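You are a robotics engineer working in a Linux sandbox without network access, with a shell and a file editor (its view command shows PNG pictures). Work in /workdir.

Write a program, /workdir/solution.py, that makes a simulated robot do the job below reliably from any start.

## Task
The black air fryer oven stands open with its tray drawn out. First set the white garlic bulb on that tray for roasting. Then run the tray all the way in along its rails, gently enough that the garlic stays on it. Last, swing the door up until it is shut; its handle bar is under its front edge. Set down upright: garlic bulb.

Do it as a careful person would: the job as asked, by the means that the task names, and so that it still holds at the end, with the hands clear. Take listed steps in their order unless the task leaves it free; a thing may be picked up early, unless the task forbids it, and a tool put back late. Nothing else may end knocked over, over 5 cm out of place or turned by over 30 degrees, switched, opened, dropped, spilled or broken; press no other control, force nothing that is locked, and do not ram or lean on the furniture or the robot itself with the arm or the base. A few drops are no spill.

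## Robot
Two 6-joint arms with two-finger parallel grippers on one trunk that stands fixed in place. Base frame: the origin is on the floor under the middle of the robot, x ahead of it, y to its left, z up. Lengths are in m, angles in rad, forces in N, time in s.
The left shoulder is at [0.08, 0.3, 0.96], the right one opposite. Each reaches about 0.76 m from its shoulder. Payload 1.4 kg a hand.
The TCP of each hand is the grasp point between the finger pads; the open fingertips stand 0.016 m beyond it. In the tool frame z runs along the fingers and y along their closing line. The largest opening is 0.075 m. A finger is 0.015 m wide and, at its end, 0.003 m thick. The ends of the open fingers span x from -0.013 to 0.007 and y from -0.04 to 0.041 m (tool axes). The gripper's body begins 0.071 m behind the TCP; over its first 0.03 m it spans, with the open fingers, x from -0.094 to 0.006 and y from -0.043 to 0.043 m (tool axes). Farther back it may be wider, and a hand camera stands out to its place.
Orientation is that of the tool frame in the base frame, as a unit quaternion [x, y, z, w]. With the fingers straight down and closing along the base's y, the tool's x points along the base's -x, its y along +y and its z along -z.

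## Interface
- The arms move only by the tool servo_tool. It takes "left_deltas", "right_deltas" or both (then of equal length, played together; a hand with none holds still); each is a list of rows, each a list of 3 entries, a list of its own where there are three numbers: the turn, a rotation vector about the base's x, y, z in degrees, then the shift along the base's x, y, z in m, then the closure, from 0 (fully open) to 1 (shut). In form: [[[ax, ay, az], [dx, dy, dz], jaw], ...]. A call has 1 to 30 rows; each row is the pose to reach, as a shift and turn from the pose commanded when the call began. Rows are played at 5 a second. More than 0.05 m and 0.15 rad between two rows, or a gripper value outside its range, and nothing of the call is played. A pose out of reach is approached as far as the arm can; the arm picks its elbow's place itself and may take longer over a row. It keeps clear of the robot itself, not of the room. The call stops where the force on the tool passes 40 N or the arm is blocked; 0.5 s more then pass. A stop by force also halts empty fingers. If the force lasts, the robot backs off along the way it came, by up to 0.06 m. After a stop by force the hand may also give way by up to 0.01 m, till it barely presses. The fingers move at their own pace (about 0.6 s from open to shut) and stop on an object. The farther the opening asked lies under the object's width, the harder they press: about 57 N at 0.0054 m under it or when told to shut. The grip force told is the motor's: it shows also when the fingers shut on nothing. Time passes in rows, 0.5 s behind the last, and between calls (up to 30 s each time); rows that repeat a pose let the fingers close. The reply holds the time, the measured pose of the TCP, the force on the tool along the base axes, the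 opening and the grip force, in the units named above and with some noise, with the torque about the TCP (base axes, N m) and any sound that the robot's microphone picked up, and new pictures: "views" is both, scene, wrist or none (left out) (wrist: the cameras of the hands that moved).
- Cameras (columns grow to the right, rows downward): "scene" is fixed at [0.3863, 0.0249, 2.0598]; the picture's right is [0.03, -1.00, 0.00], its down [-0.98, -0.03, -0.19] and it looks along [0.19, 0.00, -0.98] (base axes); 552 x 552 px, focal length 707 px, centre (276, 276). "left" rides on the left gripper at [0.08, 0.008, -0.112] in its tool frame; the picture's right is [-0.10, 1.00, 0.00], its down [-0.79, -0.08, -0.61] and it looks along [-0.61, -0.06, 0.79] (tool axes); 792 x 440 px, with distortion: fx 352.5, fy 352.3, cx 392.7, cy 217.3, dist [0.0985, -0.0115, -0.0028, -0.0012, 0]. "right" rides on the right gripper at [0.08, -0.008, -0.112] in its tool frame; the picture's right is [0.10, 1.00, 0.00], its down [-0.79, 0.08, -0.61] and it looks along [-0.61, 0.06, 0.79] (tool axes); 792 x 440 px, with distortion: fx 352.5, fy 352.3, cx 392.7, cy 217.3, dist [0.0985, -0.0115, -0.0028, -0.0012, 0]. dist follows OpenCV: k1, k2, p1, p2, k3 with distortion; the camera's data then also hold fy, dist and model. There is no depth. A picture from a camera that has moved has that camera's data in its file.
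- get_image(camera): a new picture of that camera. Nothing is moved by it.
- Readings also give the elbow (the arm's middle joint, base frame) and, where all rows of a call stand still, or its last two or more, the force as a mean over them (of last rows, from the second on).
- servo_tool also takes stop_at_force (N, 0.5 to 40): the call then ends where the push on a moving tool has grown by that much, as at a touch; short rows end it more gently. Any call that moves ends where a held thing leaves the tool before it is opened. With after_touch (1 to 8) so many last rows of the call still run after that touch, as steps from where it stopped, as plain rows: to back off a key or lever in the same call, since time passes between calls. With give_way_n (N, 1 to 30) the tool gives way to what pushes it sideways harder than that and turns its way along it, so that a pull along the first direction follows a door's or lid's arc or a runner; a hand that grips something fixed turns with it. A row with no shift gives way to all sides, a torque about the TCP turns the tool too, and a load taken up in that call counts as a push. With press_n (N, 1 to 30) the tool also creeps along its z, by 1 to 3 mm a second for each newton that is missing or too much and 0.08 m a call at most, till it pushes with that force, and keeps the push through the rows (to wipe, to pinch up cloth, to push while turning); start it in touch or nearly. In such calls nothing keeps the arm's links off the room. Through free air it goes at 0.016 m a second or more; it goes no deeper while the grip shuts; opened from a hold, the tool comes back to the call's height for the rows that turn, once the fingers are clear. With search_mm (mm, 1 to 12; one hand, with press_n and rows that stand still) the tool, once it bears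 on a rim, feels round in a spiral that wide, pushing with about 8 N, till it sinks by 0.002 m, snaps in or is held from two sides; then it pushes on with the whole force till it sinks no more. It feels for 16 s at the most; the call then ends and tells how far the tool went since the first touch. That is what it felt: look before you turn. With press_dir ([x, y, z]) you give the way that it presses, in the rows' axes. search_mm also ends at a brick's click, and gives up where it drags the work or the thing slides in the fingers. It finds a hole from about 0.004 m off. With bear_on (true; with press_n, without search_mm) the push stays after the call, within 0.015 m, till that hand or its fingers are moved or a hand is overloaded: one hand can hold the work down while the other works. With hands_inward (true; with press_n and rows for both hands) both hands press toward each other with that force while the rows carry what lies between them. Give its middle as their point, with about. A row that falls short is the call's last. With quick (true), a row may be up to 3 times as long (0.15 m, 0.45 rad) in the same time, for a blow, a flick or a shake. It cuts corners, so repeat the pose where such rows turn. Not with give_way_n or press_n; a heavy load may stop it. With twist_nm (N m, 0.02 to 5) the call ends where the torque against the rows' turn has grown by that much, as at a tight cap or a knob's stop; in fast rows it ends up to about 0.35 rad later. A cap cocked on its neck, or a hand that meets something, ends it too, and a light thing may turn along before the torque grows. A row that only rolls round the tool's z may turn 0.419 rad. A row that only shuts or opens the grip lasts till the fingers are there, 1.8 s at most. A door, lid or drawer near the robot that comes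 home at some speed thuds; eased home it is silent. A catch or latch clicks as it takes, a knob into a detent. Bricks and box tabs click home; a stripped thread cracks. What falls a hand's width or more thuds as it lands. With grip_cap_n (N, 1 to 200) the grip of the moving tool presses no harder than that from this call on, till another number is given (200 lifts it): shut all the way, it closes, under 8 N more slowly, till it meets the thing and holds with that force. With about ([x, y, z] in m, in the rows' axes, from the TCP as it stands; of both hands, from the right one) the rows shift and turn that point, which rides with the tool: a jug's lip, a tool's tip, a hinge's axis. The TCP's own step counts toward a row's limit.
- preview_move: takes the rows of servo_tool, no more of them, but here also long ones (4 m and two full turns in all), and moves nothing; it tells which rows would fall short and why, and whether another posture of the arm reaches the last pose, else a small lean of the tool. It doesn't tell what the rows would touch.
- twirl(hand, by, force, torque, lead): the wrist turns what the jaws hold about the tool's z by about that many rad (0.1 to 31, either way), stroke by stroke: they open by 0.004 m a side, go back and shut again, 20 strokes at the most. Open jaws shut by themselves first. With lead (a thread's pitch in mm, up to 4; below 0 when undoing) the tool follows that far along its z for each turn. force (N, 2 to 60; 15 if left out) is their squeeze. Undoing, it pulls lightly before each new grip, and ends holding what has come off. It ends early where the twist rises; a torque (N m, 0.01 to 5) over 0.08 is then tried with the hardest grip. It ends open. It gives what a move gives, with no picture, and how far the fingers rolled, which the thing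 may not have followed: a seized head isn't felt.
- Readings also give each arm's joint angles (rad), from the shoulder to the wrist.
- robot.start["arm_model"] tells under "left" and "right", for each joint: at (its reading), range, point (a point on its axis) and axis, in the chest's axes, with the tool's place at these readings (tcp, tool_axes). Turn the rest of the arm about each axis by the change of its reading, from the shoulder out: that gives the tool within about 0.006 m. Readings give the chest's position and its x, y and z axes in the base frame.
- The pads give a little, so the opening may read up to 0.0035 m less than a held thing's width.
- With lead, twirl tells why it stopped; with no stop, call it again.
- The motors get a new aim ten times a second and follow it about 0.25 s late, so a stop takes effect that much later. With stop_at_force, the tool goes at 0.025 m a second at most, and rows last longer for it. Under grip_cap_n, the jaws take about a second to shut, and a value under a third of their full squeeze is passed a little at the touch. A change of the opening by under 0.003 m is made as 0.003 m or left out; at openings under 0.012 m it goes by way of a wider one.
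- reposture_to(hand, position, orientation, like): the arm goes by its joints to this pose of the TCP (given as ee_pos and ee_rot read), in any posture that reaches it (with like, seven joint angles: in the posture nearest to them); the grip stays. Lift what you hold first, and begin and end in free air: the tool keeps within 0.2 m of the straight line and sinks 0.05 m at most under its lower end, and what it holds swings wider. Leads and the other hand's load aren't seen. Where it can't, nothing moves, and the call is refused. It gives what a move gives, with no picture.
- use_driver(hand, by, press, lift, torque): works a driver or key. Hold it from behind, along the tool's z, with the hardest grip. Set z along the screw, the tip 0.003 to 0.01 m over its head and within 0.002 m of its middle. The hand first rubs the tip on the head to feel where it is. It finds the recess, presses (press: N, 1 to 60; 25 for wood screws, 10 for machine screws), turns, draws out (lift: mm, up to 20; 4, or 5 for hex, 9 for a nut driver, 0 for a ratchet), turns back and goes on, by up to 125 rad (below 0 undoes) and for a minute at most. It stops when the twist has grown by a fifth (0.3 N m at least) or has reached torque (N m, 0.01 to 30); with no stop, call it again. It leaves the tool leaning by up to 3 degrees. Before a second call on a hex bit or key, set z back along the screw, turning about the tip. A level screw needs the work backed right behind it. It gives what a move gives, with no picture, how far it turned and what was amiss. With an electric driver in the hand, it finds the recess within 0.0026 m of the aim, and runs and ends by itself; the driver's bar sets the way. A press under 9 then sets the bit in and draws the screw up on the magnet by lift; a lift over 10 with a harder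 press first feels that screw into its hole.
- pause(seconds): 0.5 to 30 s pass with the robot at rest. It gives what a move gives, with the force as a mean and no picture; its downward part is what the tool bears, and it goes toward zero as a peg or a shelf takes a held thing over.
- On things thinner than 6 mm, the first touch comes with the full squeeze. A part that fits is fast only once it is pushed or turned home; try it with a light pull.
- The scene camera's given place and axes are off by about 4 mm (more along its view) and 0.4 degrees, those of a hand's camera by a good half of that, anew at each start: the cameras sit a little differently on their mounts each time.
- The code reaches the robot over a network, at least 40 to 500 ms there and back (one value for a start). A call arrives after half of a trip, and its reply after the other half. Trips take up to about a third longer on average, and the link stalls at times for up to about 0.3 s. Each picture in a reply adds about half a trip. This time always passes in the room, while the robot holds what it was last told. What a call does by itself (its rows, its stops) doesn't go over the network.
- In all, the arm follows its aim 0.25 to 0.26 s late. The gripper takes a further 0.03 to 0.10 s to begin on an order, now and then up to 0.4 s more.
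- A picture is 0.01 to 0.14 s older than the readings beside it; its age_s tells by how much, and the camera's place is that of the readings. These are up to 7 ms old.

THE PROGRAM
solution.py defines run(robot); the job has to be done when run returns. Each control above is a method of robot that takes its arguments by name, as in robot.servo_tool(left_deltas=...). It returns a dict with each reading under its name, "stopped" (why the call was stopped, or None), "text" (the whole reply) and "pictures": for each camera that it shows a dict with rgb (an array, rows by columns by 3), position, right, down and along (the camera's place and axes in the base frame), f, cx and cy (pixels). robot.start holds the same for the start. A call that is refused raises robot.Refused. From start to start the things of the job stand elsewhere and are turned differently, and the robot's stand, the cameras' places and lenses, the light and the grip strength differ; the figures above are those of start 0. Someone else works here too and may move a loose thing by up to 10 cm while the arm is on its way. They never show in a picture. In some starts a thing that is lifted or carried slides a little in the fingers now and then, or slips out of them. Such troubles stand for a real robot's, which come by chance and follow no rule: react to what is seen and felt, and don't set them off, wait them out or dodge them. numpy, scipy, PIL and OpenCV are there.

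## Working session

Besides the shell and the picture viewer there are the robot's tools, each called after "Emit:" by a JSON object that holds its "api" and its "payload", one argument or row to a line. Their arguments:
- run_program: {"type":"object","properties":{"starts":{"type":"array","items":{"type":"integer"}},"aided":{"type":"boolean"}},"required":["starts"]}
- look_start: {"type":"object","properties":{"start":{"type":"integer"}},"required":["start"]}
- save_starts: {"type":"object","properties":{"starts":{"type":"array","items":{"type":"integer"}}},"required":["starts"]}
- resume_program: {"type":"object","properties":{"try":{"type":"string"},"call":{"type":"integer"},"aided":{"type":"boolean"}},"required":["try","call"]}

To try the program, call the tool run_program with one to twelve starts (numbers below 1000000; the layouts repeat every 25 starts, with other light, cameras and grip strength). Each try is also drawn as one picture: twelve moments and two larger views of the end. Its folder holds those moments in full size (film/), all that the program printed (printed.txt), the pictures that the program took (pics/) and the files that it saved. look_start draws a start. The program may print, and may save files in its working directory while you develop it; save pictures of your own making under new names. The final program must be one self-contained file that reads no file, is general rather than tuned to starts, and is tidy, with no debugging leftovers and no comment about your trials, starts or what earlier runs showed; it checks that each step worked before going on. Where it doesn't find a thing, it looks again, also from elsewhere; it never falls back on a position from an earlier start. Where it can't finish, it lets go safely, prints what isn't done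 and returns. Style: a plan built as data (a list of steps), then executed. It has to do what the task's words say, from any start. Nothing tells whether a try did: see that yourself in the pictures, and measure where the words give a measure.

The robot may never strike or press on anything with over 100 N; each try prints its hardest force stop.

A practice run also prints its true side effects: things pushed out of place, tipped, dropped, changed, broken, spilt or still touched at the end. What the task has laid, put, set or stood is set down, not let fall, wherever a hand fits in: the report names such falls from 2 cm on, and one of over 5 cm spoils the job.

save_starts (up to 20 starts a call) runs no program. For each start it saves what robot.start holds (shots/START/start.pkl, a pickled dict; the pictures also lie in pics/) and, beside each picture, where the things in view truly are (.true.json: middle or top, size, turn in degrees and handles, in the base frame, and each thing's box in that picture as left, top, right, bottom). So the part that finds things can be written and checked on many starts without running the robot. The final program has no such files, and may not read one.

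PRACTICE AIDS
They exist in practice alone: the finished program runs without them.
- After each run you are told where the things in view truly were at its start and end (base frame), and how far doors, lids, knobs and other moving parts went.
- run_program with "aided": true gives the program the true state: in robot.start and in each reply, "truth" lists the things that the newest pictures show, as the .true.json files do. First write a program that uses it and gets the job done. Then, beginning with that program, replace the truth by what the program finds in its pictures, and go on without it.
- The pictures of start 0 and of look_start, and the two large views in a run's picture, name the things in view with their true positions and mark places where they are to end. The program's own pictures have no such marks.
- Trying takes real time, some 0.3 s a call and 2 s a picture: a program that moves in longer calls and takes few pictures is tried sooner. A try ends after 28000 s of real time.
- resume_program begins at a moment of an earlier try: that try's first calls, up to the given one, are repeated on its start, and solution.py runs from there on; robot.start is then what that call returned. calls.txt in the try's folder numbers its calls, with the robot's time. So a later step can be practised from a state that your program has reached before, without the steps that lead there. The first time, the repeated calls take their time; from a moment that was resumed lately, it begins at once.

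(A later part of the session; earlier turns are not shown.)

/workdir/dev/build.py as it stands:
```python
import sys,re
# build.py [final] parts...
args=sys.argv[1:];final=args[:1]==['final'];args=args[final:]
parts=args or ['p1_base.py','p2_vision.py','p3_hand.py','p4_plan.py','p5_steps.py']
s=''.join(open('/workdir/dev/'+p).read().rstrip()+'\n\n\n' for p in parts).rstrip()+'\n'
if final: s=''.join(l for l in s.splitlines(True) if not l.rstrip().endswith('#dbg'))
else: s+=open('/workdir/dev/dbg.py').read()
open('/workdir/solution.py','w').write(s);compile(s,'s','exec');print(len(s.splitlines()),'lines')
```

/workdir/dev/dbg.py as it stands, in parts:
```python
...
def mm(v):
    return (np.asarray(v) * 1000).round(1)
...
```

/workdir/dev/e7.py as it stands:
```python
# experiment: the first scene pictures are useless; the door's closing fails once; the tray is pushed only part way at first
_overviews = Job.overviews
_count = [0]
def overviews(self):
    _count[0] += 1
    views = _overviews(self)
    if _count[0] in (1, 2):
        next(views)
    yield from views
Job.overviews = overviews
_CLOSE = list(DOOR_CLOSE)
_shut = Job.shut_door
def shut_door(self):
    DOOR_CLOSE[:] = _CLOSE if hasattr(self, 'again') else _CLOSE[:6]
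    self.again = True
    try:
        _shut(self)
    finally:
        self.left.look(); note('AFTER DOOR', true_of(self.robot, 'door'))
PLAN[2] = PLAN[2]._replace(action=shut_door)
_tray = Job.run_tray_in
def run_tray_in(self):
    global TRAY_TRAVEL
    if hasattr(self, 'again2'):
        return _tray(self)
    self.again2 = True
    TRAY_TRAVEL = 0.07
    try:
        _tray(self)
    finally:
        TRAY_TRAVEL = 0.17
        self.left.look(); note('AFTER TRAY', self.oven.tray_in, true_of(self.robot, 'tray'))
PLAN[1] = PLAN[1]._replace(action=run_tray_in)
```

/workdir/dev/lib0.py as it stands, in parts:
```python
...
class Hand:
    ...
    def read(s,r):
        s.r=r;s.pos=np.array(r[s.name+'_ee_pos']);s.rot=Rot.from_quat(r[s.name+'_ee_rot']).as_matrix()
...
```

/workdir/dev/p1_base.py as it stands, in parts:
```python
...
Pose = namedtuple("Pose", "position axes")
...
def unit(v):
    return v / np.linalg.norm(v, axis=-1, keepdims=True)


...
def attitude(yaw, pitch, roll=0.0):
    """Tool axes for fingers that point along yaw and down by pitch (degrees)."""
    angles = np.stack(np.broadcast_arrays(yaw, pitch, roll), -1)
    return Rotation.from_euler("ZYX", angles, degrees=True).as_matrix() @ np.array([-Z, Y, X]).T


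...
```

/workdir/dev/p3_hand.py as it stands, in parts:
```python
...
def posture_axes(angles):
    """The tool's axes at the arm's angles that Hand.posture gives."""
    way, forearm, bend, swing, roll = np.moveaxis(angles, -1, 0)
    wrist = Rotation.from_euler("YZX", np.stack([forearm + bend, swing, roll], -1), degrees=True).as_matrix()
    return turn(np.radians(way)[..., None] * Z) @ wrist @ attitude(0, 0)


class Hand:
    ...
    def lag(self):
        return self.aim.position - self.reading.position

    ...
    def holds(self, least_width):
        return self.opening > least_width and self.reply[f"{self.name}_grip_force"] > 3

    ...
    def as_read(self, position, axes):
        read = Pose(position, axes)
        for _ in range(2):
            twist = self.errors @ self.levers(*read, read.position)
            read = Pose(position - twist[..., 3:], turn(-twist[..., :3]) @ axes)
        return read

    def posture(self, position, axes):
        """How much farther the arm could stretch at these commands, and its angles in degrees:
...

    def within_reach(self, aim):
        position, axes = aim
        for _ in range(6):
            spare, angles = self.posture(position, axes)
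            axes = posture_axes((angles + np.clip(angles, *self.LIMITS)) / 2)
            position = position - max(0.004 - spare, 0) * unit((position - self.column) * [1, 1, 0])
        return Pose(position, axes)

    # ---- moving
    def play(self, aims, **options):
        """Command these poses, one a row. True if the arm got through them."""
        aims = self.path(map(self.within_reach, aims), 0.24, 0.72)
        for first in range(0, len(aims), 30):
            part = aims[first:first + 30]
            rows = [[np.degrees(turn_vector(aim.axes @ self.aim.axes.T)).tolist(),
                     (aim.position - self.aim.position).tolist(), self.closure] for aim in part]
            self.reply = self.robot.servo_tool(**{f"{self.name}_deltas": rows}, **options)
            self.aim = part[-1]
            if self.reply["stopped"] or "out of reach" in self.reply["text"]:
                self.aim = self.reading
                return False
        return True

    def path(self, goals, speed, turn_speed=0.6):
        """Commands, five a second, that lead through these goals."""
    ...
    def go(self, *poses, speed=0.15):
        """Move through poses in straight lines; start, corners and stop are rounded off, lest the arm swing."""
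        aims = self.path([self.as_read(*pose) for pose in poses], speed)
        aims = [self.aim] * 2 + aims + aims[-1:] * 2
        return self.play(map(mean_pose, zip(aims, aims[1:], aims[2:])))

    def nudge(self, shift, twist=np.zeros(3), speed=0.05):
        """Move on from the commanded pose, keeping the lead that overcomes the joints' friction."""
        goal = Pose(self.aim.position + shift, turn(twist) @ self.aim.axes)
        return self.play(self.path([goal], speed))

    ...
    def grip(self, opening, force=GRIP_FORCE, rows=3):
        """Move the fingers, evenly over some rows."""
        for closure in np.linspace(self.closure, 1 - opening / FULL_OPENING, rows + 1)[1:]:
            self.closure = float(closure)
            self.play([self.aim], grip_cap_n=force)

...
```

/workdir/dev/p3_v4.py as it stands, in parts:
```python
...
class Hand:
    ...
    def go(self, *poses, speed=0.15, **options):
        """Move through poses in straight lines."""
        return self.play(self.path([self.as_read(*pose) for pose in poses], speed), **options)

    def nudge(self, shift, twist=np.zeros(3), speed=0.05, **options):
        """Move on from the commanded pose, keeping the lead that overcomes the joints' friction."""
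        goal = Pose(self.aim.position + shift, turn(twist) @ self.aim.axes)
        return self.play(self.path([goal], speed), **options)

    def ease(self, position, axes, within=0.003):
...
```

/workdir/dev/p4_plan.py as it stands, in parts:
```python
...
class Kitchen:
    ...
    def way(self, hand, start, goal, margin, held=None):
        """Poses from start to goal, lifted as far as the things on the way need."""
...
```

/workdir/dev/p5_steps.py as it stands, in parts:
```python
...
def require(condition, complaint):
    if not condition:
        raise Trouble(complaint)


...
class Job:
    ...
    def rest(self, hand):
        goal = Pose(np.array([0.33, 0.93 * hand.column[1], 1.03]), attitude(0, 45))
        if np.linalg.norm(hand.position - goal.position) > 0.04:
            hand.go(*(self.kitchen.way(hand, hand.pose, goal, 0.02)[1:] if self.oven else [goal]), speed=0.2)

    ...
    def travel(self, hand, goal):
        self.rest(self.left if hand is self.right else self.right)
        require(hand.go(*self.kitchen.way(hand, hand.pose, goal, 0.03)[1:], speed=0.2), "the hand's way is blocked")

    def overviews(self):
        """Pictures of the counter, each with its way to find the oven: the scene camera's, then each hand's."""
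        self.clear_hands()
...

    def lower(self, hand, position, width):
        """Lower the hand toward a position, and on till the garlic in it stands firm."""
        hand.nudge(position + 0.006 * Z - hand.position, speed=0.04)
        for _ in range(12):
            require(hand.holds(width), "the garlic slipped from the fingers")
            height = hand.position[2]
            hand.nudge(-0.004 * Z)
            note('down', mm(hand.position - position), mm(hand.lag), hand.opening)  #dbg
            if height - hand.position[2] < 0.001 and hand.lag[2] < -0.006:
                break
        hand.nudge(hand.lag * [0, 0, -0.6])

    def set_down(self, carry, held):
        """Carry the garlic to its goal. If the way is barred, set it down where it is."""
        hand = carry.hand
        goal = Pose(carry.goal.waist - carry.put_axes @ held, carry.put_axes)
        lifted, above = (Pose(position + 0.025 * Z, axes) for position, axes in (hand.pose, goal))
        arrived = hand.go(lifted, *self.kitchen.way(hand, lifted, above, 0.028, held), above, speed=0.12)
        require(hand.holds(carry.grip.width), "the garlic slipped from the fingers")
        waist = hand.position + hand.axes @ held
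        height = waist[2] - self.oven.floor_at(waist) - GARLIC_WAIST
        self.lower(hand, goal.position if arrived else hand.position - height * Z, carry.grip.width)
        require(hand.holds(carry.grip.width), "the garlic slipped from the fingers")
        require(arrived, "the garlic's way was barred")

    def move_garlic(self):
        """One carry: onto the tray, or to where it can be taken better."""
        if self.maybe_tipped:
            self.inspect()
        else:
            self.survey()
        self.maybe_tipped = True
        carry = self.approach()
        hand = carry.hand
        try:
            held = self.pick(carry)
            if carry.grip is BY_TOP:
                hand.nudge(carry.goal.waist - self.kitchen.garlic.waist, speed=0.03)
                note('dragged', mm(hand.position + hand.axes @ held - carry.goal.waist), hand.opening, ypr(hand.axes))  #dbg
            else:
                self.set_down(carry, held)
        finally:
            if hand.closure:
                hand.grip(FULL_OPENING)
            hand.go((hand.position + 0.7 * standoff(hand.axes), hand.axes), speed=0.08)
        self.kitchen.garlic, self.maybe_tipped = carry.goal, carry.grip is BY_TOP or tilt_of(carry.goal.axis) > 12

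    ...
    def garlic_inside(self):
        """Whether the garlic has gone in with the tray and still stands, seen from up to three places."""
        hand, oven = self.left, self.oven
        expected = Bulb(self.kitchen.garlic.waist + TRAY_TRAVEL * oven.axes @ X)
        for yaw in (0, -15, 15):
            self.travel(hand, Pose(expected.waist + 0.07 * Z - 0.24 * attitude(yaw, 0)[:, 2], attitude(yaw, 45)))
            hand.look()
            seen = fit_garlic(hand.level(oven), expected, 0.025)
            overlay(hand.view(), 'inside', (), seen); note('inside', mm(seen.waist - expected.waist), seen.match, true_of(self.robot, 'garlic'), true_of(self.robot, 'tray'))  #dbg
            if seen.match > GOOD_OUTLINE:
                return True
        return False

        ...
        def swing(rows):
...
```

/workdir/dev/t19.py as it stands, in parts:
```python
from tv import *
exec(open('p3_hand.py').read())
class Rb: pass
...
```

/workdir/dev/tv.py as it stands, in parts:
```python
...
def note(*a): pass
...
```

```bash
cd /workdir/dev; cp p3_hand.py p3_v5.py; cp p5_steps.py p5_v6.py; python3 - <<'E'
import re
s=open('p3_hand.py').read()
s=s.replace('''    def within_reach(self, aim):
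        position, axes = aim
        for _ in range(6):
            spare, angles = self.posture(position, axes)
            axes = posture_axes((angles + np.clip(angles, *self.LIMITS)) / 2)
            position = position - max(0.004 - spare, 0) * unit((position - self.column) * [1, 1, 0])
        return Pose(position, axes)
''','''    def within_reach(self, aim, least_spare=0.004):
        position, axes = aim
        for _ in range(6):
            spare, angles = self.posture(position, axes)
            axes = posture_axes((angles + np.clip(angles, *self.LIMITS)) / 2)
            position = position - max(least_spare - spare, 0) * unit((position - self.column) * [1, 1, 0])
        return Pose(position, axes)
''')
s=s.replace('''                self.aim = self.reading
                return False
        return True
''','''                self.settle()
                return False
        return True

    def settle(self):
        """Where the command is in doubt: let the arm come to rest, and count on from there."""
        self.reply = self.robot.pause(seconds=2.5)
        note('SETTLE', mm(self.lag))  #dbg
        self.aim = self.reading
''')
s=s.replace('''        """Move through poses in straight lines; start, corners and stop are rounded off, lest the arm swing."""
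        aims = self.path([self.as_read(*pose) for pose in poses], speed)
        aims = [self.aim] * 2 + aims + aims[-1:] * 2
''','''        """Move through poses in straight lines.

        Lest the arm swing, it keeps short of its full stretch, and start, corners and stop are rounded off.
        """
        aims = self.path([self.as_read(*pose) for pose in poses], speed)
        aims = self.path([self.within_reach(aim, 0.02) for aim in aims], 1.5 * speed)
        aims = [self.aim] * 2 + aims + aims[-1:] * 2
''')
open('p3_hand.py','w').write(s)
s=open('p5_steps.py').read()
s=s.replace('''        self.rest(self.left if hand is self.right else self.right)
        require(''','''        self.rest(self.left if hand is self.right else self.right)
        note('lag', hand.name, mm(hand.lag))  #dbg
        if np.linalg.norm(hand.lag) > 0.015:
            hand.settle()
        require(''')
a=s.index('    def lower(self');b=s.index('    def move_garlic')
s=s[:a]+'''    def lower(self, hand, position, width):
        """Lower the hand toward a position, and on till the garlic in it stands firm."""
        hand.nudge(position + 0.006 * Z - hand.position, speed=0.04)
        heights = [hand.position[2]]
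        for _ in range(14):
            require(hand.holds(width), "the garlic slipped from the fingers")
            hand.nudge(-0.0035 * Z)
            heights.append(hand.position[2])
            note('down', mm(hand.position - position), mm(hand.lag), hand.opening)  #dbg
            if len(heights) > 2 and heights[-3] - heights[-1] < 0.0018 and hand.lag[2] < -0.006:
                break
        hand.nudge(hand.lag * [0, 0, -0.6])

    def set_down(self, carry, held):
        """Carry the garlic to its goal; if the way is barred twice, take it back."""
        hand, start = carry.hand, carry.hand.pose
        goal = Pose(carry.goal.waist - carry.put_axes @ held, carry.put_axes)
        for end in (goal, goal, start, start):
            lifted, above = (Pose(position + 0.025 * Z, axes) for position, axes in (hand.pose, end))
            arrived = hand.go(lifted, *self.kitchen.way(hand, lifted, above, 0.028, held), above, speed=0.12)
            require(hand.holds(carry.grip.width), "the garlic slipped from the fingers")
            if arrived:
                break
        self.lower(hand, end.position, carry.grip.width)
        require(hand.holds(carry.grip.width), "the garlic slipped from the fingers")
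        require(end is goal, "the garlic's way was barred")

'''+s[b:]
s=s.replace("Pose(expected.waist + 0.07 * Z - 0.24 * attitude(yaw, 0)[:, 2], attitude(yaw, 45))","Pose(expected.waist + 0.07 * Z - 0.28 * attitude(yaw, 0)[:, 2], attitude(yaw, 38))")
open('p5_steps.py','w').write(s)
E
python3 build.py; grep -v -E '^    c|agree' ../runs/024_start37/notes.txt | head -20; cat t19.py
```

```text
1403 lines
[3] survey (array([774.8, 171.2, 914. ]), np.float64(0.0)) [ 657.8 -121.2  935. ] 0.704 [([0.659, -0.124, 0.943], 0)]
[3] carry right 0.014 0.014 [ 0.7 42.  -0. ] [-2.  0.  5.] [-209. -270.   21.] [21.7 42.   0. ] 0.0
[6] rough [ 0.  -1.2 -0.1] 0.646
[6] level right doubt 2.575 miss [-1.1 -0.3  0.4]
[6] pick right miss [-0.  -1.3  1.1] 0.65 [ 0.6 41.3 -1.2] [([0.659, -0.124, 0.943], 0)]
[6] state [ 0.4 -0.   0.1 -0.2  0.7 -0.8 -0.1 -0.  -0. ] [-0.2  0.9 -0.4]
[6] carry! right 0.014 0.014 [ 0.7 42.  -0. ] [-2.  0.  5.] [-209. -270.   21.] [21.7 42.   0. ] 0.0
[10] pick right miss [ 0.9 -3.1 -0. ] 0.642 [ 0.3 41.8 -0.1] [([0.659, -0.124, 0.943], 0)]
[10] state [ 0.5 -0.1  0.2 -0.2  0.8 -0.7 -0.  -0.  -0. ] [-0.3  2.9 -0.6]
[12] grasp [-0.8  0.5  4.6]
[13] gripped [0.7 0.  5.1] 0.044
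[16] down [-0.8  1.4 10.9] [2.  2.1 1.2] 0.044
[17] down [-0.1  2.2  9.5] [ 1.3  1.3 -1.4] 0.044
[18] down [1.2 1.5 8.2] [-0.   2.  -4.1] 0.044
[19] down [0.2 1.7 2.8] [ 1.   1.8 -2.7] 0.044
[20] down [-0.2  1.5 -0.6] [ 1.4  2.  -3.3] 0.044
[21] down [ 1.8  1.8 -0.9] [-0.6  1.7 -7. ] 0.044
[28] survey (array([774.8, 171.2, 914. ]), np.float64(0.0)) [568.1 -98.1 935. ] 0.705 [([0.569, -0.101, 0.943], 0)]
[28] carry left 0.014 0.018 [-14.1  36.    0. ] [-2.  0.  5.] [-96.   0. 100.] [-11.8  36.   -0. ] 0.0
[31] rough [-13.9 -23.2  40.5] 0.52
from tv import *
exec(open('p3_hand.py').read())
class Rb: pass
import sys
L=pickle.load(open(f'../runs/{sys.argv[1]}/log.pkl','rb'));i=int(sys.argv[2])
rb=Rb();rb.start=L[0][2];h=Hand(rb,'left');h.reply=L[i-1][2];p,R=h.reading
for rv,d,j in L[i][1]['left_deltas']:
    sp,an=h.posture(p+d,turn(np.radians(rv))@R);print(((p+d)*1000).round(),round(sp*1000),an.round(1))
print(L[i][2]['text'])
for k in range(i-1,i+5): print(k,L[k][2]['left_joint angles'],L[k][2]['left_ee_pos'],[(t['centre'],t['tilt']) for t in L[k][2]['truth'] if t['name']=='garlic bulb'])
```

```bash
cd /workdir/dev; grep -v -E '^    c|agree' ../runs/024_start37/notes.txt | sed -n 20,42p; grep -n -E '^    c(3[3-9]|4[0-5]) ' ../runs/024_start37/notes.txt | cut -c1-220
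```

```text
[31] rough [-13.9 -23.2  40.5] 0.52
[31] level left doubt 3.095 miss [8.1 3.8 0.3]
[31] pick left miss [-14.1 -19.4  -8.1] 0.658 [-8.6 40.6  8. ] [([0.569, -0.101, 0.943], 0)]
[31] state [ 0.5  5.6 -5.8  7.1 -1.3  2.5  0.4  0.1  0.2] [ 8.8 11.1  2.2]
[31] carry! left 0.014 0.02 [-14.1  36.    0. ] [-2.  0.  5.] [-83.   0. 100.] [-11.5  36.   -0. ] 0.0
[34] pick left miss [ 1.5  0.2 -0.5] 0.643 [-13.3  36.1   1. ] [([0.569, -0.101, 0.943], 0)]
[34] state [ 0.4  5.6 -5.8  7.1 -1.3  2.5  0.4  0.1  0.2] [ 8.3 11.   2.3]
[36] grasp [-3.3 -1.2  5.6]
[37] gripped [-4.1 -0.   5.4] 0.05
[40] down [ 4.7 -2.9 18.6] [ -2.3   1.9 -16.1] 0.05
[45] TROUBLE the garlic's way was barred
[47] survey (array([774.8, 171.2, 914. ]), np.float64(0.0)) [ 687.8   82.2 1014. ] 0.712 [([0.693, 0.079, 1.011], 123)]
[50] rough [11.6 19.3  5.1] 0.38
[50] level left doubt 2.0 miss [-0.2  1.4 -0.2]
[53] rough [-15.9   1.5   7.3] 0.373
[53] level left doubt 2.0 miss [ 0.2 -0.2 -0.1]
[53] lies [(124, -10, 0.633), (124, 0, 0.632), (124, -20, 0.616)]
[53] inspect left [-51, 12] 124.0 -10.0 0.542 [([0.693, 0.079, 1.011], 123)]
[53] carry left 0.011 -0.024 [-11.2  32.   -0. ] [-2.  0.  5.] [-229.  -290.    26.3] [-64.8  40.    0. ] 131.998
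[56] rough [ 8.9 11.8  2.8] 0.589
[56] level left doubt 2.0 miss [ 0.   0.4 -0.4]
[56] pick left miss [ 8.5 11.3  2.3] 0.59 [-11.6  30.7  -0.4] [([0.693, 0.079, 1.011], 123)]
[56] state [-0.5  5.3 -5.5  7.9 -2.2  1.5  0.2  0.4 -0.6] [13.1  5.   0.5]
60:    c33 l t62.5 n1 d[0. 0. 0.] j0.00 -> [ 508.1 -102.8  994.2] F[0.5, -1.2, 0.8] w0.0751 g0.0  
61:    c34 l t63.7 n1 d[0. 0. 0.] j0.00 -> [ 508.1 -102.8  994.1] F[-0.3, -0.3, 0.8] w0.0751 g0.0  
65:    c35 l t65.7 n5 d[ 34.9 -10.9 -20.8] j0.00 -> [ 540.8 -116.6  972.7] F[-10.0, 9.6, -2.5] w0.0751 g0.1  
66:    c36 l t66.8 n1 d[ 9.4 -0.8  0.7] j0.00 -> [ 549.8 -116.4  973.4] F[0.4, -1.2, -0.3] w0.0751 g0.0  
68:    c37 l t69.5 n1 d[0. 0. 0.] j1.00 -> [ 549.5 -116.7  972.7] F[-4.0, 3.5, 0.0] w0.05 g16.4  
70:    c38 l t75.3 n30 d[116.6 257.6 129.6] j1.00 -> [ 627.4   67.5 1071.1] F[12.3, -5.3, 6.2] w0.05 g15.8 stopped in row 25 (left hand): the force on the tool passed its limit at 40 N (the reading 
71:    c39 l t76.5 n2 d[  0.    0.  -12.7] j1.00 -> [ 627.3   66.6 1053.6] F[13.2, -6.1, 4.5] w0.05 g16.3  
72:    c40 l t77.5 n1 d[ 0.  0. -4.] j1.00 -> [ 629.7   65.6 1070.5] F[8.7, -3.9, 4.6] w0.05 g16.5  
74:    c41 l t78.6 n1 d[0.  0.  9.7] j1.00 -> [ 624.5   67.7 1081. ] F[-11.7, 5.8, -8.0] w0.05 g16.2  
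75:    c42 l t79.6 n1 d[0. 0. 0.] j0.67 -> [ 624.5   67.6 1081.9] F[-10.6, 4.8, -5.9] w0.05 g16.0  
76:    c43 l t80.7 n1 d[0. 0. 0.] j0.33 -> [ 624.5   67.6 1081.9] F[-10.4, 5.1, -6.2] w0.05 g16.2  
77:    c44 l t81.9 n1 d[0. 0. 0.] j0.00 -> [ 625.    67.6 1082.9] F[-0.9, 0.4, -0.6] w0.0751 g0.0  
78:    c45 l t84.3 n8 d[-58.4  13.7  58.2] j0.00 -> [ 571.1   81.9 1132.6] F[11.1, -4.9, 5.5] w0.0751 g0.1  
```

Emit:
{"api": "run_program", "payload": {
  "starts": [37,12,62,39],
  "aided": true
}}

```text
start 37: the program ran to its end; ended at 229 s after 110 calls; force stops 0; side effects: none; picture: runs/028_start37/film.png
truly, at the start (base frame, m): garlic bulb middle [0.659, -0.124, 0.943], turned 3.0 degrees; air fryer oven tray top [0.745, 0.17, 0.993], turned -90.0 degrees; air fryer oven tray middle [0.745, 0.17, 0.993], slid to 0.17 (shut 0.0, open 0.17); air fryer oven door middle [0.642, 0.17, 0.948], turned to 81.8 degrees (shut 0.0, open 88.0); hulled strawberry middle [0.567, -0.28, 0.932], turned -180.0 degrees; fruit tartlet middle [0.53, 0.4, 0.933]; snack tray middle [0.585, 0.43, 0.925], turned -176.0 degrees; fruit tartlet middle [0.6, 0.43, 0.933]; fruit tartlet middle [0.63, 0.351, 0.932]; fruit tartlet middle [0.63, 0.51, 0.933]; can drawer middle [0.744, -0.11, 0.746], slid to 0.0 (shut 0.0, open 0.432)
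truly, at the end (base frame, m): air fryer oven door middle [0.769, 0.17, 1.066], turned to 0.0 degrees (shut 0.0, open 88.0); fruit tartlet middle [0.53, 0.4, 0.933]; hulled strawberry middle [0.567, -0.28, 0.932], turned -180.0 degrees; snack tray middle [0.585, 0.43, 0.925], turned -176.0 degrees; fruit tartlet middle [0.63, 0.35, 0.933]; fruit tartlet middle [0.6, 0.43, 0.933]; fruit tartlet middle [0.63, 0.51, 0.933]
truly, parts that move: air fryer oven tray slides from 0 (shut) to 170 (open) mm: 170 at the start, -0 to 170 on the way, 0.2 at the end; air fryer oven door turns from 0 (shut) to 88 (open) degrees: 81.8 at the start, -0 to 81.9 on the way, 0 at the end; can drawer slides from 0 (shut) to 432 (open) mm: 0 at the start, 0 to 0 on the way, 0 at the end; air fryer oven dial turns from 0 (shut) to 270 (open) degrees: 0 at the start, 0 to 0 on the way, 0 at the end; utensil top drawer slides from 0 (shut) to 432 (open) mm: 0 at the start, 0 to 0 on the way, 0 at the end
Done.

start 12: the program ran to its end; ended at 237 s after 109 calls; force stops 0; side effects: none; picture: runs/028_start12/film.png
truly, at the start (base frame, m): garlic bulb middle [0.659, -0.124, 0.943], turned 3.0 degrees; air fryer oven tray top [0.745, 0.17, 0.993], turned -90.0 degrees; air fryer oven tray middle [0.745, 0.17, 0.993], slid to 0.17 (shut 0.0, open 0.17); air fryer oven door middle [0.642, 0.17, 0.948], turned to 81.8 degrees (shut 0.0, open 88.0); hulled strawberry middle [0.567, -0.28, 0.932], turned -180.0 degrees; fruit tartlet middle [0.53, 0.4, 0.933]; snack tray middle [0.585, 0.43, 0.925], turned -176.0 degrees; fruit tartlet middle [0.55, 0.5, 0.933]; fruit tartlet middle [0.6, 0.43, 0.933]; fruit tartlet middle [0.63, 0.351, 0.932]; fruit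 tartlet middle [0.63, 0.51, 0.933]; can drawer middle [0.744, -0.11, 0.746], slid to 0.0 (shut 0.0, open 0.432)
truly, at the end (base frame, m): air fryer oven door middle [0.769, 0.17, 1.066], turned to 0.0 degrees (shut 0.0, open 88.0); fruit tartlet middle [0.53, 0.4, 0.933]; hulled strawberry middle [0.567, -0.28, 0.932], turned -180.0 degrees; snack tray middle [0.585, 0.43, 0.925], turned -176.0 degrees; fruit tartlet middle [0.63, 0.35, 0.933]; fruit tartlet middle [0.6, 0.43, 0.933]; fruit tartlet middle [0.55, 0.5, 0.933]; fruit tartlet middle [0.63, 0.51, 0.933]
truly, parts that move: air fryer oven tray slides from 0 (shut) to 170 (open) mm: 170 at the start, -0 to 170 on the way, 0 at the end; air fryer oven door turns from 0 (shut) to 88 (open) degrees: 81.8 at the start, -0 to 81.9 on the way, 0 at the end; can drawer slides from 0 (shut) to 432 (open) mm: 0 at the start, 0 to 0 on the way, 0 at the end; air fryer oven dial turns from 0 (shut) to 270 (open) degrees: 0 at the start, 0 to 0 on the way, 0 at the end; utensil top drawer slides from 0 (shut) to 432 (open) mm: 0 at the start, 0 to 0 on the way, 0 at the end
Done.

start 62: the program ran to its end; ended at 207 s after 111 calls; force stops 0; side effects: none; picture: runs/028_start62/film.png
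truly, at the start (base frame, m): garlic bulb middle [0.659, -0.124, 0.943], turned 3.0 degrees; air fryer oven tray top [0.745, 0.17, 0.993], turned -90.0 degrees; air fryer oven tray middle [0.745, 0.17, 0.993], slid to 0.17 (shut 0.0, open 0.17); air fryer oven door middle [0.642, 0.17, 0.948], turned to 81.8 degrees (shut 0.0, open 88.0); hulled strawberry middle [0.567, -0.28, 0.932], turned -180.0 degrees; fruit tartlet middle [0.53, 0.4, 0.933]; snack tray middle [0.585, 0.43, 0.925], turned -176.0 degrees; fruit tartlet middle [0.55, 0.5, 0.933]; fruit tartlet middle [0.6, 0.43, 0.933]; fruit tartlet middle [0.63, 0.351, 0.932]; fruit tartlet middle [0.63, 0.51, 0.933]; can drawer middle [0.744, -0.11, 0.746], slid to 0.0 (shut 0.0, open 0.432)
truly, at the end (base frame, m): air fryer oven door middle [0.769, 0.17, 1.066], turned to 0.0 degrees (shut 0.0, open 88.0); fruit tartlet middle [0.53, 0.4, 0.933]; hulled strawberry middle [0.567, -0.28, 0.932], turned -180.0 degrees; snack tray middle [0.585, 0.43, 0.925], turned -176.0 degrees; fruit tartlet middle [0.63, 0.35, 0.933]; fruit tartlet middle [0.6, 0.43, 0.933]; fruit tartlet middle [0.55, 0.5, 0.933]; fruit tartlet middle [0.63, 0.51, 0.933]
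truly, parts that move: air fryer oven tray slides from 0 (shut) to 170 (open) mm: 170 at the start, -0 to 170 on the way, 0 at the end; air fryer oven door turns from 0 (shut) to 88 (open) degrees: 81.8 at the start, -0 to 81.9 on the way, 0 at the end; can drawer slides from 0 (shut) to 432 (open) mm: 0 at the start, 0 to 0 on the way, 0 at the end; air fryer oven dial turns from 0 (shut) to 270 (open) degrees: 0 at the start, 0 to 0 on the way, 0 at the end; utensil top drawer slides from 0 (shut) to 432 (open) mm: 0 at the start, 0 to 0 on the way, 0 at the end
Done.

start 39: the program ran to its end; ended at 214 s after 107 calls; force stops 0; side effects: none; picture: runs/028_start39/film.png
truly, at the start (base frame, m): garlic bulb middle [0.59, -0.261, 0.943], turned 4.0 degrees; air fryer oven tray top [0.745, 0.17, 0.993], turned -90.0 degrees; air fryer oven tray middle [0.745, 0.17, 0.993], slid to 0.17 (shut 0.0, open 0.17); air fryer oven door middle [0.642, 0.17, 0.948], turned to 81.8 degrees (shut 0.0, open 88.0); hulled strawberry middle [0.512, -0.28, 0.932], turned -180.0 degrees; fruit tartlet middle [0.53, 0.4, 0.933]; snack tray middle [0.585, 0.43, 0.925], turned -176.0 degrees; fruit tartlet middle [0.55, 0.5, 0.933]; fruit tartlet middle [0.6, 0.43, 0.933]; fruit tartlet middle [0.63, 0.351, 0.932]; fruit tartlet middle [0.63, 0.51, 0.933]; can drawer middle [0.744, -0.11, 0.746], slid to 0.0 (shut 0.0, open 0.432)
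truly, at the end (base frame, m): air fryer oven tray middle [0.915, 0.17, 0.993], slid to 0.0 (shut 0.0, open 0.17); air fryer oven door middle [0.769, 0.17, 1.066], turned to 0.0 degrees (shut 0.0, open 88.0); hulled strawberry middle [0.512, -0.28, 0.932], turned -180.0 degrees; fruit tartlet middle [0.53, 0.4, 0.933]; snack tray middle [0.585, 0.43, 0.925], turned -176.0 degrees; fruit tartlet middle [0.63, 0.35, 0.933]; fruit tartlet middle [0.6, 0.43, 0.933]; fruit tartlet middle [0.55, 0.5, 0.933]; fruit tartlet middle [0.63, 0.51, 0.933]
truly, parts that move: air fryer oven tray slides from 0 (shut) to 170 (open) mm: 170 at the start, -0 to 170 on the way, 0 at the end; air fryer oven door turns from 0 (shut) to 88 (open) degrees: 81.8 at the start, 0 to 81.9 on the way, 0 at the end; can drawer slides from 0 (shut) to 432 (open) mm: 0 at the start, 0 to 0 on the way, 0 at the end; air fryer oven dial turns from 0 (shut) to 270 (open) degrees: 0 at the start, 0 to 0 on the way, 0 at the end; utensil top drawer slides from 0 (shut) to 432 (open) mm: 0 at the start, 0 to 0 on the way, 0 at the end
Done.
```

```bash
cd /workdir/dev; for s in 37 12 62 39; do echo == $s; grep -E 'carry!|down|lag|SWING|SETTLE|TROUBLE|inspect|inside' ../runs/028_start$s/notes.txt | grep -v '^    c' | cut -c1-150; done
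```

```text
== 37
[3] lag right [-0.5  1.4 -0.1]
[6] carry! right 0.014 0.014 [ 0.7 42.   0. ] [-2.  0.  5.] [-209. -270.   21.] [21.7 42.   0. ] 0.0
[16] down [-0.1  1.5 11.9] [ 0.9  1.8 -0.3] 0.044
[17] down [-0.5  0.9  8.8] [ 1.3  2.4 -0.7] 0.044
[18] down [-0.1  1.9  7.9] [ 0.9  1.4 -3.3] 0.044
[19] down [-0.4  1.2  4.3] [ 1.2  2.1 -3.2] 0.044
[20] down [-0.4  1.1  0.2] [ 1.2  2.2 -2.6] 0.044
[21] down [ 1.5  0.6 -0.2] [-0.7  2.7 -5.7] 0.044
[22] down [ 2.7  2.2 -0.2] [-1.9  1.2 -9.2] 0.044
[29] lag left [ 0.9 -2.1 -1.3]
[32] carry! left 0.014 0.02 [-14.1  36.   -0. ] [-2.  0.  5.] [-83.   0. 100.] [-11.5  36.   -0. ] 0.0
[43] down [-0.8  1.   3.6] [ 3.7  1.6 -0.9] 0.05
[44] down [2.9 0.7 1.7] [ 0.2  1.9 -2.8] 0.05
[45] down [4.8 0.2 2. ] [-1.3  2.3 -6.7] 0.05
[52] lag left [-4.6  1.4 -3. ]
[55] lag left [ 0.7  1.  -0.7]
[58] inspect left [-52, 19] 0.0 0.0 0.516 [([0.689, 0.154, 1.023], 0)]
[58] lag left [ 1.7 -2.1 -7. ]
[78] lag left [-0.7  0.6  2.7]
[81] inside [15.4  3.9 -7.5] 0.517 [([0.859, 0.154, 1.023], 0)] [0.0002]
[81] lag left [ 0.6 -2.  -3.2]
== 12
[3] lag right [ 0.1  1.1 -0.8]
[6] carry! right 0.014 0.014 [ 0.6 42.   0. ] [-2.  0.  5.] [-229. -290.   21.] [20.2 42.   0. ] 0.0
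[16] down [-0.2  2.3 12.6] [ 1.2  0.4 -2.1] 0.044
[17] down [-1.4  1.8  7.7] [ 2.4  0.9 -0.7] 0.044
[18] down [-0.4  2.4  7.1] [ 1.4  0.3 -3.6] 0.044
[19] down [-1.3  2.1  2. ] [ 2.3  0.6 -2. ] 0.044
[20] down [-0.3  2.5 -0.3] [ 1.3  0.2 -3.2] 0.044
[21] down [ 1.3  2.9 -0.7] [-0.3 -0.2 -6.3] 0.044
[22] down [ 2.7  3.3 -1.1] [-1.8 -0.6 -9.4] 0.044
[29] lag left [0.  0.7 0.4]
[32] carry! left 0.014 0.02 [-15.8  36.   -0. ] [-2.  0.  5.] [-83.  -0. 100.] [-11.2  36.    0. ] 0.0
[43] down [2.9 0.  1.3] [ 1.7  2.  -1.7] 0.05
[44] down [ 6.7 -0.8  1.5] [-1.7  2.8 -5.7] 0.05
[45] down [ 7.9 -1.3  0.9] [-2.5  3.2 -8.7] 0.05
[52] lag left [-2.9  2.6 -0.3]
[55] lag left [0.1 1.7 0. ]
[58] inspect left [-52, 19] 0.0 0.0 0.479 [([0.69, 0.149, 1.023], 0)]
[58] lag left [ 1.  -1.7 -4.1]
[76] lag left [-0.7  0.9  2.6]
[79] inside [-16.2  -0.9  -2.1] 0.463 [([0.86, 0.149, 1.023], 0)] [0.0]
[79] lag left [ 0.2 -0.6 -3. ]
== 62
[3] lag right [ 0.7  0.2 -0.5]
[6] carry! right 0.014 0.014 [ 1.1 42.   0. ] [-2.  0.  5.] [-209. -290.   21.] [20.6 42.  -0. ] 0.0
[17] down [ 0.3  0.4 11.7] [ 1.2  2.4 -0.3] 0.044
[18] down [ 0.3  0.8 10.1] [ 1.1  2.  -2.2] 0.044
[19] down [0.4 1.2 8.5] [ 1.   1.6 -4.1] 0.044
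[20] down [0.3 1.1 5.9] [ 1.1  1.7 -5. ] 0.044
[21] down [0.5 0.4 1.4] [ 0.9  2.4 -4. ] 0.044
[22] down [ 1.3  1.  -0.6] [ 0.1  1.8 -5.5] 0.044
[23] down [ 2.8  1.8 -1.1] [-1.4  1.  -8.5] 0.044
[24] down [ 4.5  2.5 -1. ] [ -3.1   0.3 -12.1] 0.044
[31] lag left [-0.6  0.1 -0.5]
[34] carry! left 0.014 0.02 [-15.3  34.   -0. ] [-2.  0.  5.] [-68.   0. 100.] [-10.8  34.    0. ] 0.0
[45] down [ 2.2 -0.6  1.5] [2.  2.2 0.4] 0.05
[46] down [ 5.8 -1.2  1.8] [-1.2  2.8 -3.7] 0.05
[47] down [ 6.6 -1.4  1.4] [-1.6  2.9 -6.8] 0.05
[54] lag left [-3.2  0.2 -1.8]
[57] lag left [ 0.8  0.6 -1.8]
[60] inspect left [-52, 19] 0.0 0.0 0.481 [([0.699, 0.152, 1.023], 0)]
[60] lag left [ 2.1 -2.8 -4.5]
[79] lag left [-1.1 -0.6  1.6]
[82] inside [ 0.1  1.6 -4.5] 0.538 [([0.868, 0.152, 1.023], 0)] [0.0]
[82] lag left [ 0.6 -2.  -4.5]
== 39
[3] lag right [0.6 0.3 0.1]
[6] carry! right 0.014 0.014 [ 4. 42.  0.] [-2.  0.  5.] [-209. -270.   21.] [21.2 42.   0. ] 0.0
[15] down [0.3 0.5 5.7] [ 2.6  3.1 -3. ] 0.044
[16] down [1.2 1.1 3.1] [ 1.7  2.5 -3.9] 0.044
[17] down [1.8 0.8 0.2] [ 1.1  2.8 -4.6] 0.044
[18] down [4.1 2.3 0.5] [-1.1  1.4 -8.4] 0.044
[19] down [4.9 2.7 0.1] [ -1.9   1.  -11.6] 0.044
[26] lag left [0.9 1.3 0.3]
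[29] carry! left 0.014 0.02 [-14.6  34.    0. ] [-2.  0.  5.] [-83.   0. 100.] [-12.1  34.    0. ] 0.0
[40] down [ 0.4 -0.1  2.5] [ 2.6  0.8 -5. ] 0.05
[41] down [ 1.5 -0.6 -1.8] [ 1.5  1.3 -4.2] 0.05
[42] down [ 6.2 -1.6 -1.6] [-3.   2.2 -8.1] 0.05
[43] down [ 8.6 -1.7 -1.7] [ -5.3   2.3 -11.6] 0.05
[50] lag left [-2.6  4.2 -2.2]
[53] lag left [ 2.   1.4 -3.5]
[56] inspect left [-44, 19] 0.0 0.0 0.504 [([0.694, 0.164, 1.023], 0)]
[56] lag left [ 1.3 -1.9 -1.7]
[75] lag left [-1.8 -0.4 -1.8]
[78] inside [ 7.5 -1.3 -1.8] 0.464 [([0.864, 0.164, 1.023], 0)] [0.0]
[78] lag left [ 0.2 -1.1 -3.4]
```

```bash
cd /workdir/dev; python3 build.py p1_base.py p2_vision.py p3_hand.py p4_plan.py p5_steps.py e7.py
```

```text
1438 lines
```

Emit:
{"api": "run_program", "payload": {
  "starts": [13,32,44],
  "aided": true
}}

```text
start 13: the program ran to its end; ended at 661 s after 305 calls; force stops 0; side effects: none; picture: runs/029_start13/film.png
truly, at the start (base frame, m): garlic bulb middle [0.528, -0.202, 0.943], turned 167.0 degrees; air fryer oven tray top [0.695, 0.02, 0.993], turned -90.0 degrees; air fryer oven tray middle [0.695, 0.02, 0.993], slid to 0.17 (shut 0.0, open 0.17); air fryer oven door middle [0.592, 0.02, 0.948], turned to 81.8 degrees (shut 0.0, open 88.0); fruit tartlet middle [0.48, 0.25, 0.933]; fruit tartlet middle [0.5, 0.35, 0.933]; snack tray middle [0.535, 0.28, 0.925], turned -176.0 degrees; hulled strawberry middle [0.496, -0.43, 0.932], turned -180.0 degrees; fruit tartlet middle [0.55, 0.28, 0.933]; fruit tartlet middle [0.58, 0.36, 0.933]; fruit tartlet middle [0.58, 0.201, 0.932]; can drawer middle [0.694, -0.26, 0.746], slid to 0.0 (shut 0.0, open 0.432); utensil top drawer middle [0.694, 0.277, 0.743], slid to 0.0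 (shut 0.0, open 0.432)
truly, at the end (base frame, m): air fryer oven door middle [0.719, 0.02, 1.066], turned to 0.0 degrees (shut 0.0, open 88.0); fruit tartlet middle [0.48, 0.25, 0.933]; fruit tartlet middle [0.5, 0.35, 0.933]; snack tray middle [0.535, 0.28, 0.925], turned -176.0 degrees; hulled strawberry middle [0.496, -0.43, 0.932], turned -180.0 degrees; fruit tartlet middle [0.55, 0.28, 0.933]; fruit tartlet middle [0.58, 0.2, 0.933]; fruit tartlet middle [0.58, 0.36, 0.933]
truly, parts that move: air fryer oven tray slides from 0 (shut) to 170 (open) mm: 170 at the start, -0 to 170 on the way, 0 at the end; air fryer oven door turns from 0 (shut) to 88 (open) degrees: 81.8 at the start, 0 to 81.9 on the way, 0 at the end; can drawer slides from 0 (shut) to 432 (open) mm: 0 at the start, 0 to 0 on the way, 0 at the end; utensil top drawer slides from 0 (shut) to 432 (open) mm: 0 at the start, 0 to 0 on the way, 0 at the end; air fryer oven dial turns from 0 (shut) to 270 (open) degrees: 0 at the start, 0 to 0 on the way, 0 at the end
Trying to set the garlic upright on the tray: the garlic slipped from the fingers.
Trying to set the garlic upright on the tray: the garlic is not where it was.
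Trying to set the garlic upright on the tray: the garlic slipped from the fingers.
Trying to set the garlic upright on the tray: the garlic is not where it was.
Trying to set the garlic upright on the tray: the garlic is not where it was.
Trying to set the garlic upright on the tray: the garlic is not where it was.
Trying to set the garlic upright on the tray: the garlic is not where it was.
Trying to run the tray all the way in: the tray did not reach its stop.
Trying to swing the door shut: the door did not swing shut.
Done.

start 32: the program ran to its end; ended at 345 s after 173 calls; force stops 0; side effects: none; picture: runs/029_start32/film.png
truly, at the start (base frame, m): garlic bulb middle [0.62, -0.114, 0.943], turned -53.0 degrees; air fryer oven tray top [0.745, 0.12, 0.993], turned -90.0 degrees; air fryer oven tray middle [0.745, 0.12, 0.993], slid to 0.17 (shut 0.0, open 0.17); air fryer oven door middle [0.642, 0.12, 0.948], turned to 81.8 degrees (shut 0.0, open 88.0); fruit tartlet middle [0.53, 0.35, 0.933]; hulled strawberry middle [0.66, -0.33, 0.932], turned -180.0 degrees; fruit tartlet middle [0.55, 0.45, 0.933]; snack tray middle [0.585, 0.38, 0.925], turned -176.0 degrees; fruit tartlet middle [0.6, 0.38, 0.933]; fruit tartlet middle [0.63, 0.301, 0.932]; fruit tartlet middle [0.63, 0.46, 0.933]; can drawer middle [0.744, -0.16, 0.746], slid to 0.0 (shut 0.0, open 0.432)
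truly, at the end (base frame, m): air fryer oven tray middle [0.915, 0.12, 0.993], slid to 0.0003 (shut 0.0, open 0.17); air fryer oven door middle [0.769, 0.12, 1.066], turned to 0.0 degrees (shut 0.0, open 88.0); fruit tartlet middle [0.529, 0.35, 0.933]; snack tray middle [0.584, 0.38, 0.925], turned -176.0 degrees; fruit tartlet middle [0.55, 0.45, 0.933]; fruit tartlet middle [0.6, 0.38, 0.933]; fruit tartlet middle [0.63, 0.3, 0.933]; hulled strawberry middle [0.66, -0.33, 0.932], turned -180.0 degrees; fruit tartlet middle [0.63, 0.46, 0.933]
truly, parts that move: air fryer oven tray slides from 0 (shut) to 170 (open) mm: 170 at the start, -0 to 170 on the way, 0.3 at the end; air fryer oven door turns from 0 (shut) to 88 (open) degrees: 81.8 at the start, -0 to 81.9 on the way, 0 at the end; can drawer slides from 0 (shut) to 432 (open) mm: 0 at the start, 0 to 0 on the way, 0 at the end; air fryer oven dial turns from 0 (shut) to 270 (open) degrees: 0 at the start, 0 to 0 on the way, 0 at the end; utensil top drawer slides from 0 (shut) to 432 (open) mm: 0 at the start, 0 to 0 on the way, 0 at the end
Trying to run the tray all the way in: the tray did not reach its stop.
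Trying to swing the door shut: the door did not swing shut.
Done.

start 44: the program ran to its end; ended at 1071 s after 475 calls; force stops 1, the hardest at 40 N; side effects: none; picture: runs/029_start44/film.png
truly, at the start (base frame, m): garlic bulb middle [0.745, -0.131, 0.943], turned -63.0 degrees; air fryer oven tray top [0.745, 0.17, 0.993], turned -90.0 degrees; air fryer oven tray middle [0.745, 0.17, 0.993], slid to 0.17 (shut 0.0, open 0.17); air fryer oven door middle [0.642, 0.17, 0.948], turned to 81.8 degrees (shut 0.0, open 88.0); fruit tartlet middle [0.53, 0.4, 0.933]; hulled strawberry middle [0.625, -0.198, 0.932], turned -180.0 degrees; snack tray middle [0.585, 0.43, 0.925], turned -176.0 degrees; fruit tartlet middle [0.55, 0.5, 0.933]; fruit tartlet middle [0.6, 0.43, 0.933]; fruit tartlet middle [0.63, 0.351, 0.932]; fruit tartlet middle [0.63, 0.51, 0.933]; can drawer middle [0.744, -0.11, 0.746], slid to 0.0 (shut 0.0, open 0.432)
truly, at the end (base frame, m): air fryer oven door middle [0.769, 0.17, 1.066], turned to 0.0 degrees (shut 0.0, open 88.0); fruit tartlet middle [0.529, 0.4, 0.933]; hulled strawberry middle [0.625, -0.198, 0.932], turned -180.0 degrees; snack tray middle [0.584, 0.43, 0.925], turned -176.0 degrees; fruit tartlet middle [0.63, 0.35, 0.933]; fruit tartlet middle [0.599, 0.43, 0.933]; fruit tartlet middle [0.55, 0.5, 0.933]; fruit tartlet middle [0.63, 0.51, 0.933]
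truly, parts that move: air fryer oven tray slides from 0 (shut) to 170 (open) mm: 170 at the start, -0 to 170 on the way, 0 at the end; air fryer oven door turns from 0 (shut) to 88 (open) degrees: 81.8 at the start, -0 to 82 on the way, 0 at the end; can drawer slides from 0 (shut) to 432 (open) mm: 0 at the start, 0 to 0 on the way, 0 at the end; air fryer oven dial turns from 0 (shut) to 270 (open) degrees: 0 at the start, 0 to 0 on the way, 0 at the end; utensil top drawer slides from 0 (shut) to 432 (open) mm: 0 at the start, 0 to 0 on the way, 0 at the end
Trying to set the garlic upright on the tray: the garlic is not where it was.
Trying to set the garlic upright on the tray: the garlic is not where it was.
Trying to set the garlic upright on the tray: the garlic slipped from the fingers.
Trying to set the garlic upright on the tray: the garlic slipped from the fingers.
Trying to set the garlic upright on the tray: the garlic slipped from the fingers.
Trying to set the garlic upright on the tray: the garlic slipped from the fingers.
Trying to set the garlic upright on the tray: the garlic slipped from the fingers.
Trying to set the garlic upright on the tray: the fingers have no good hold of the garlic.
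Trying to run the tray all the way in: the tray did not reach its stop.
Trying to swing the door shut: the door did not swing shut.
Done.
```

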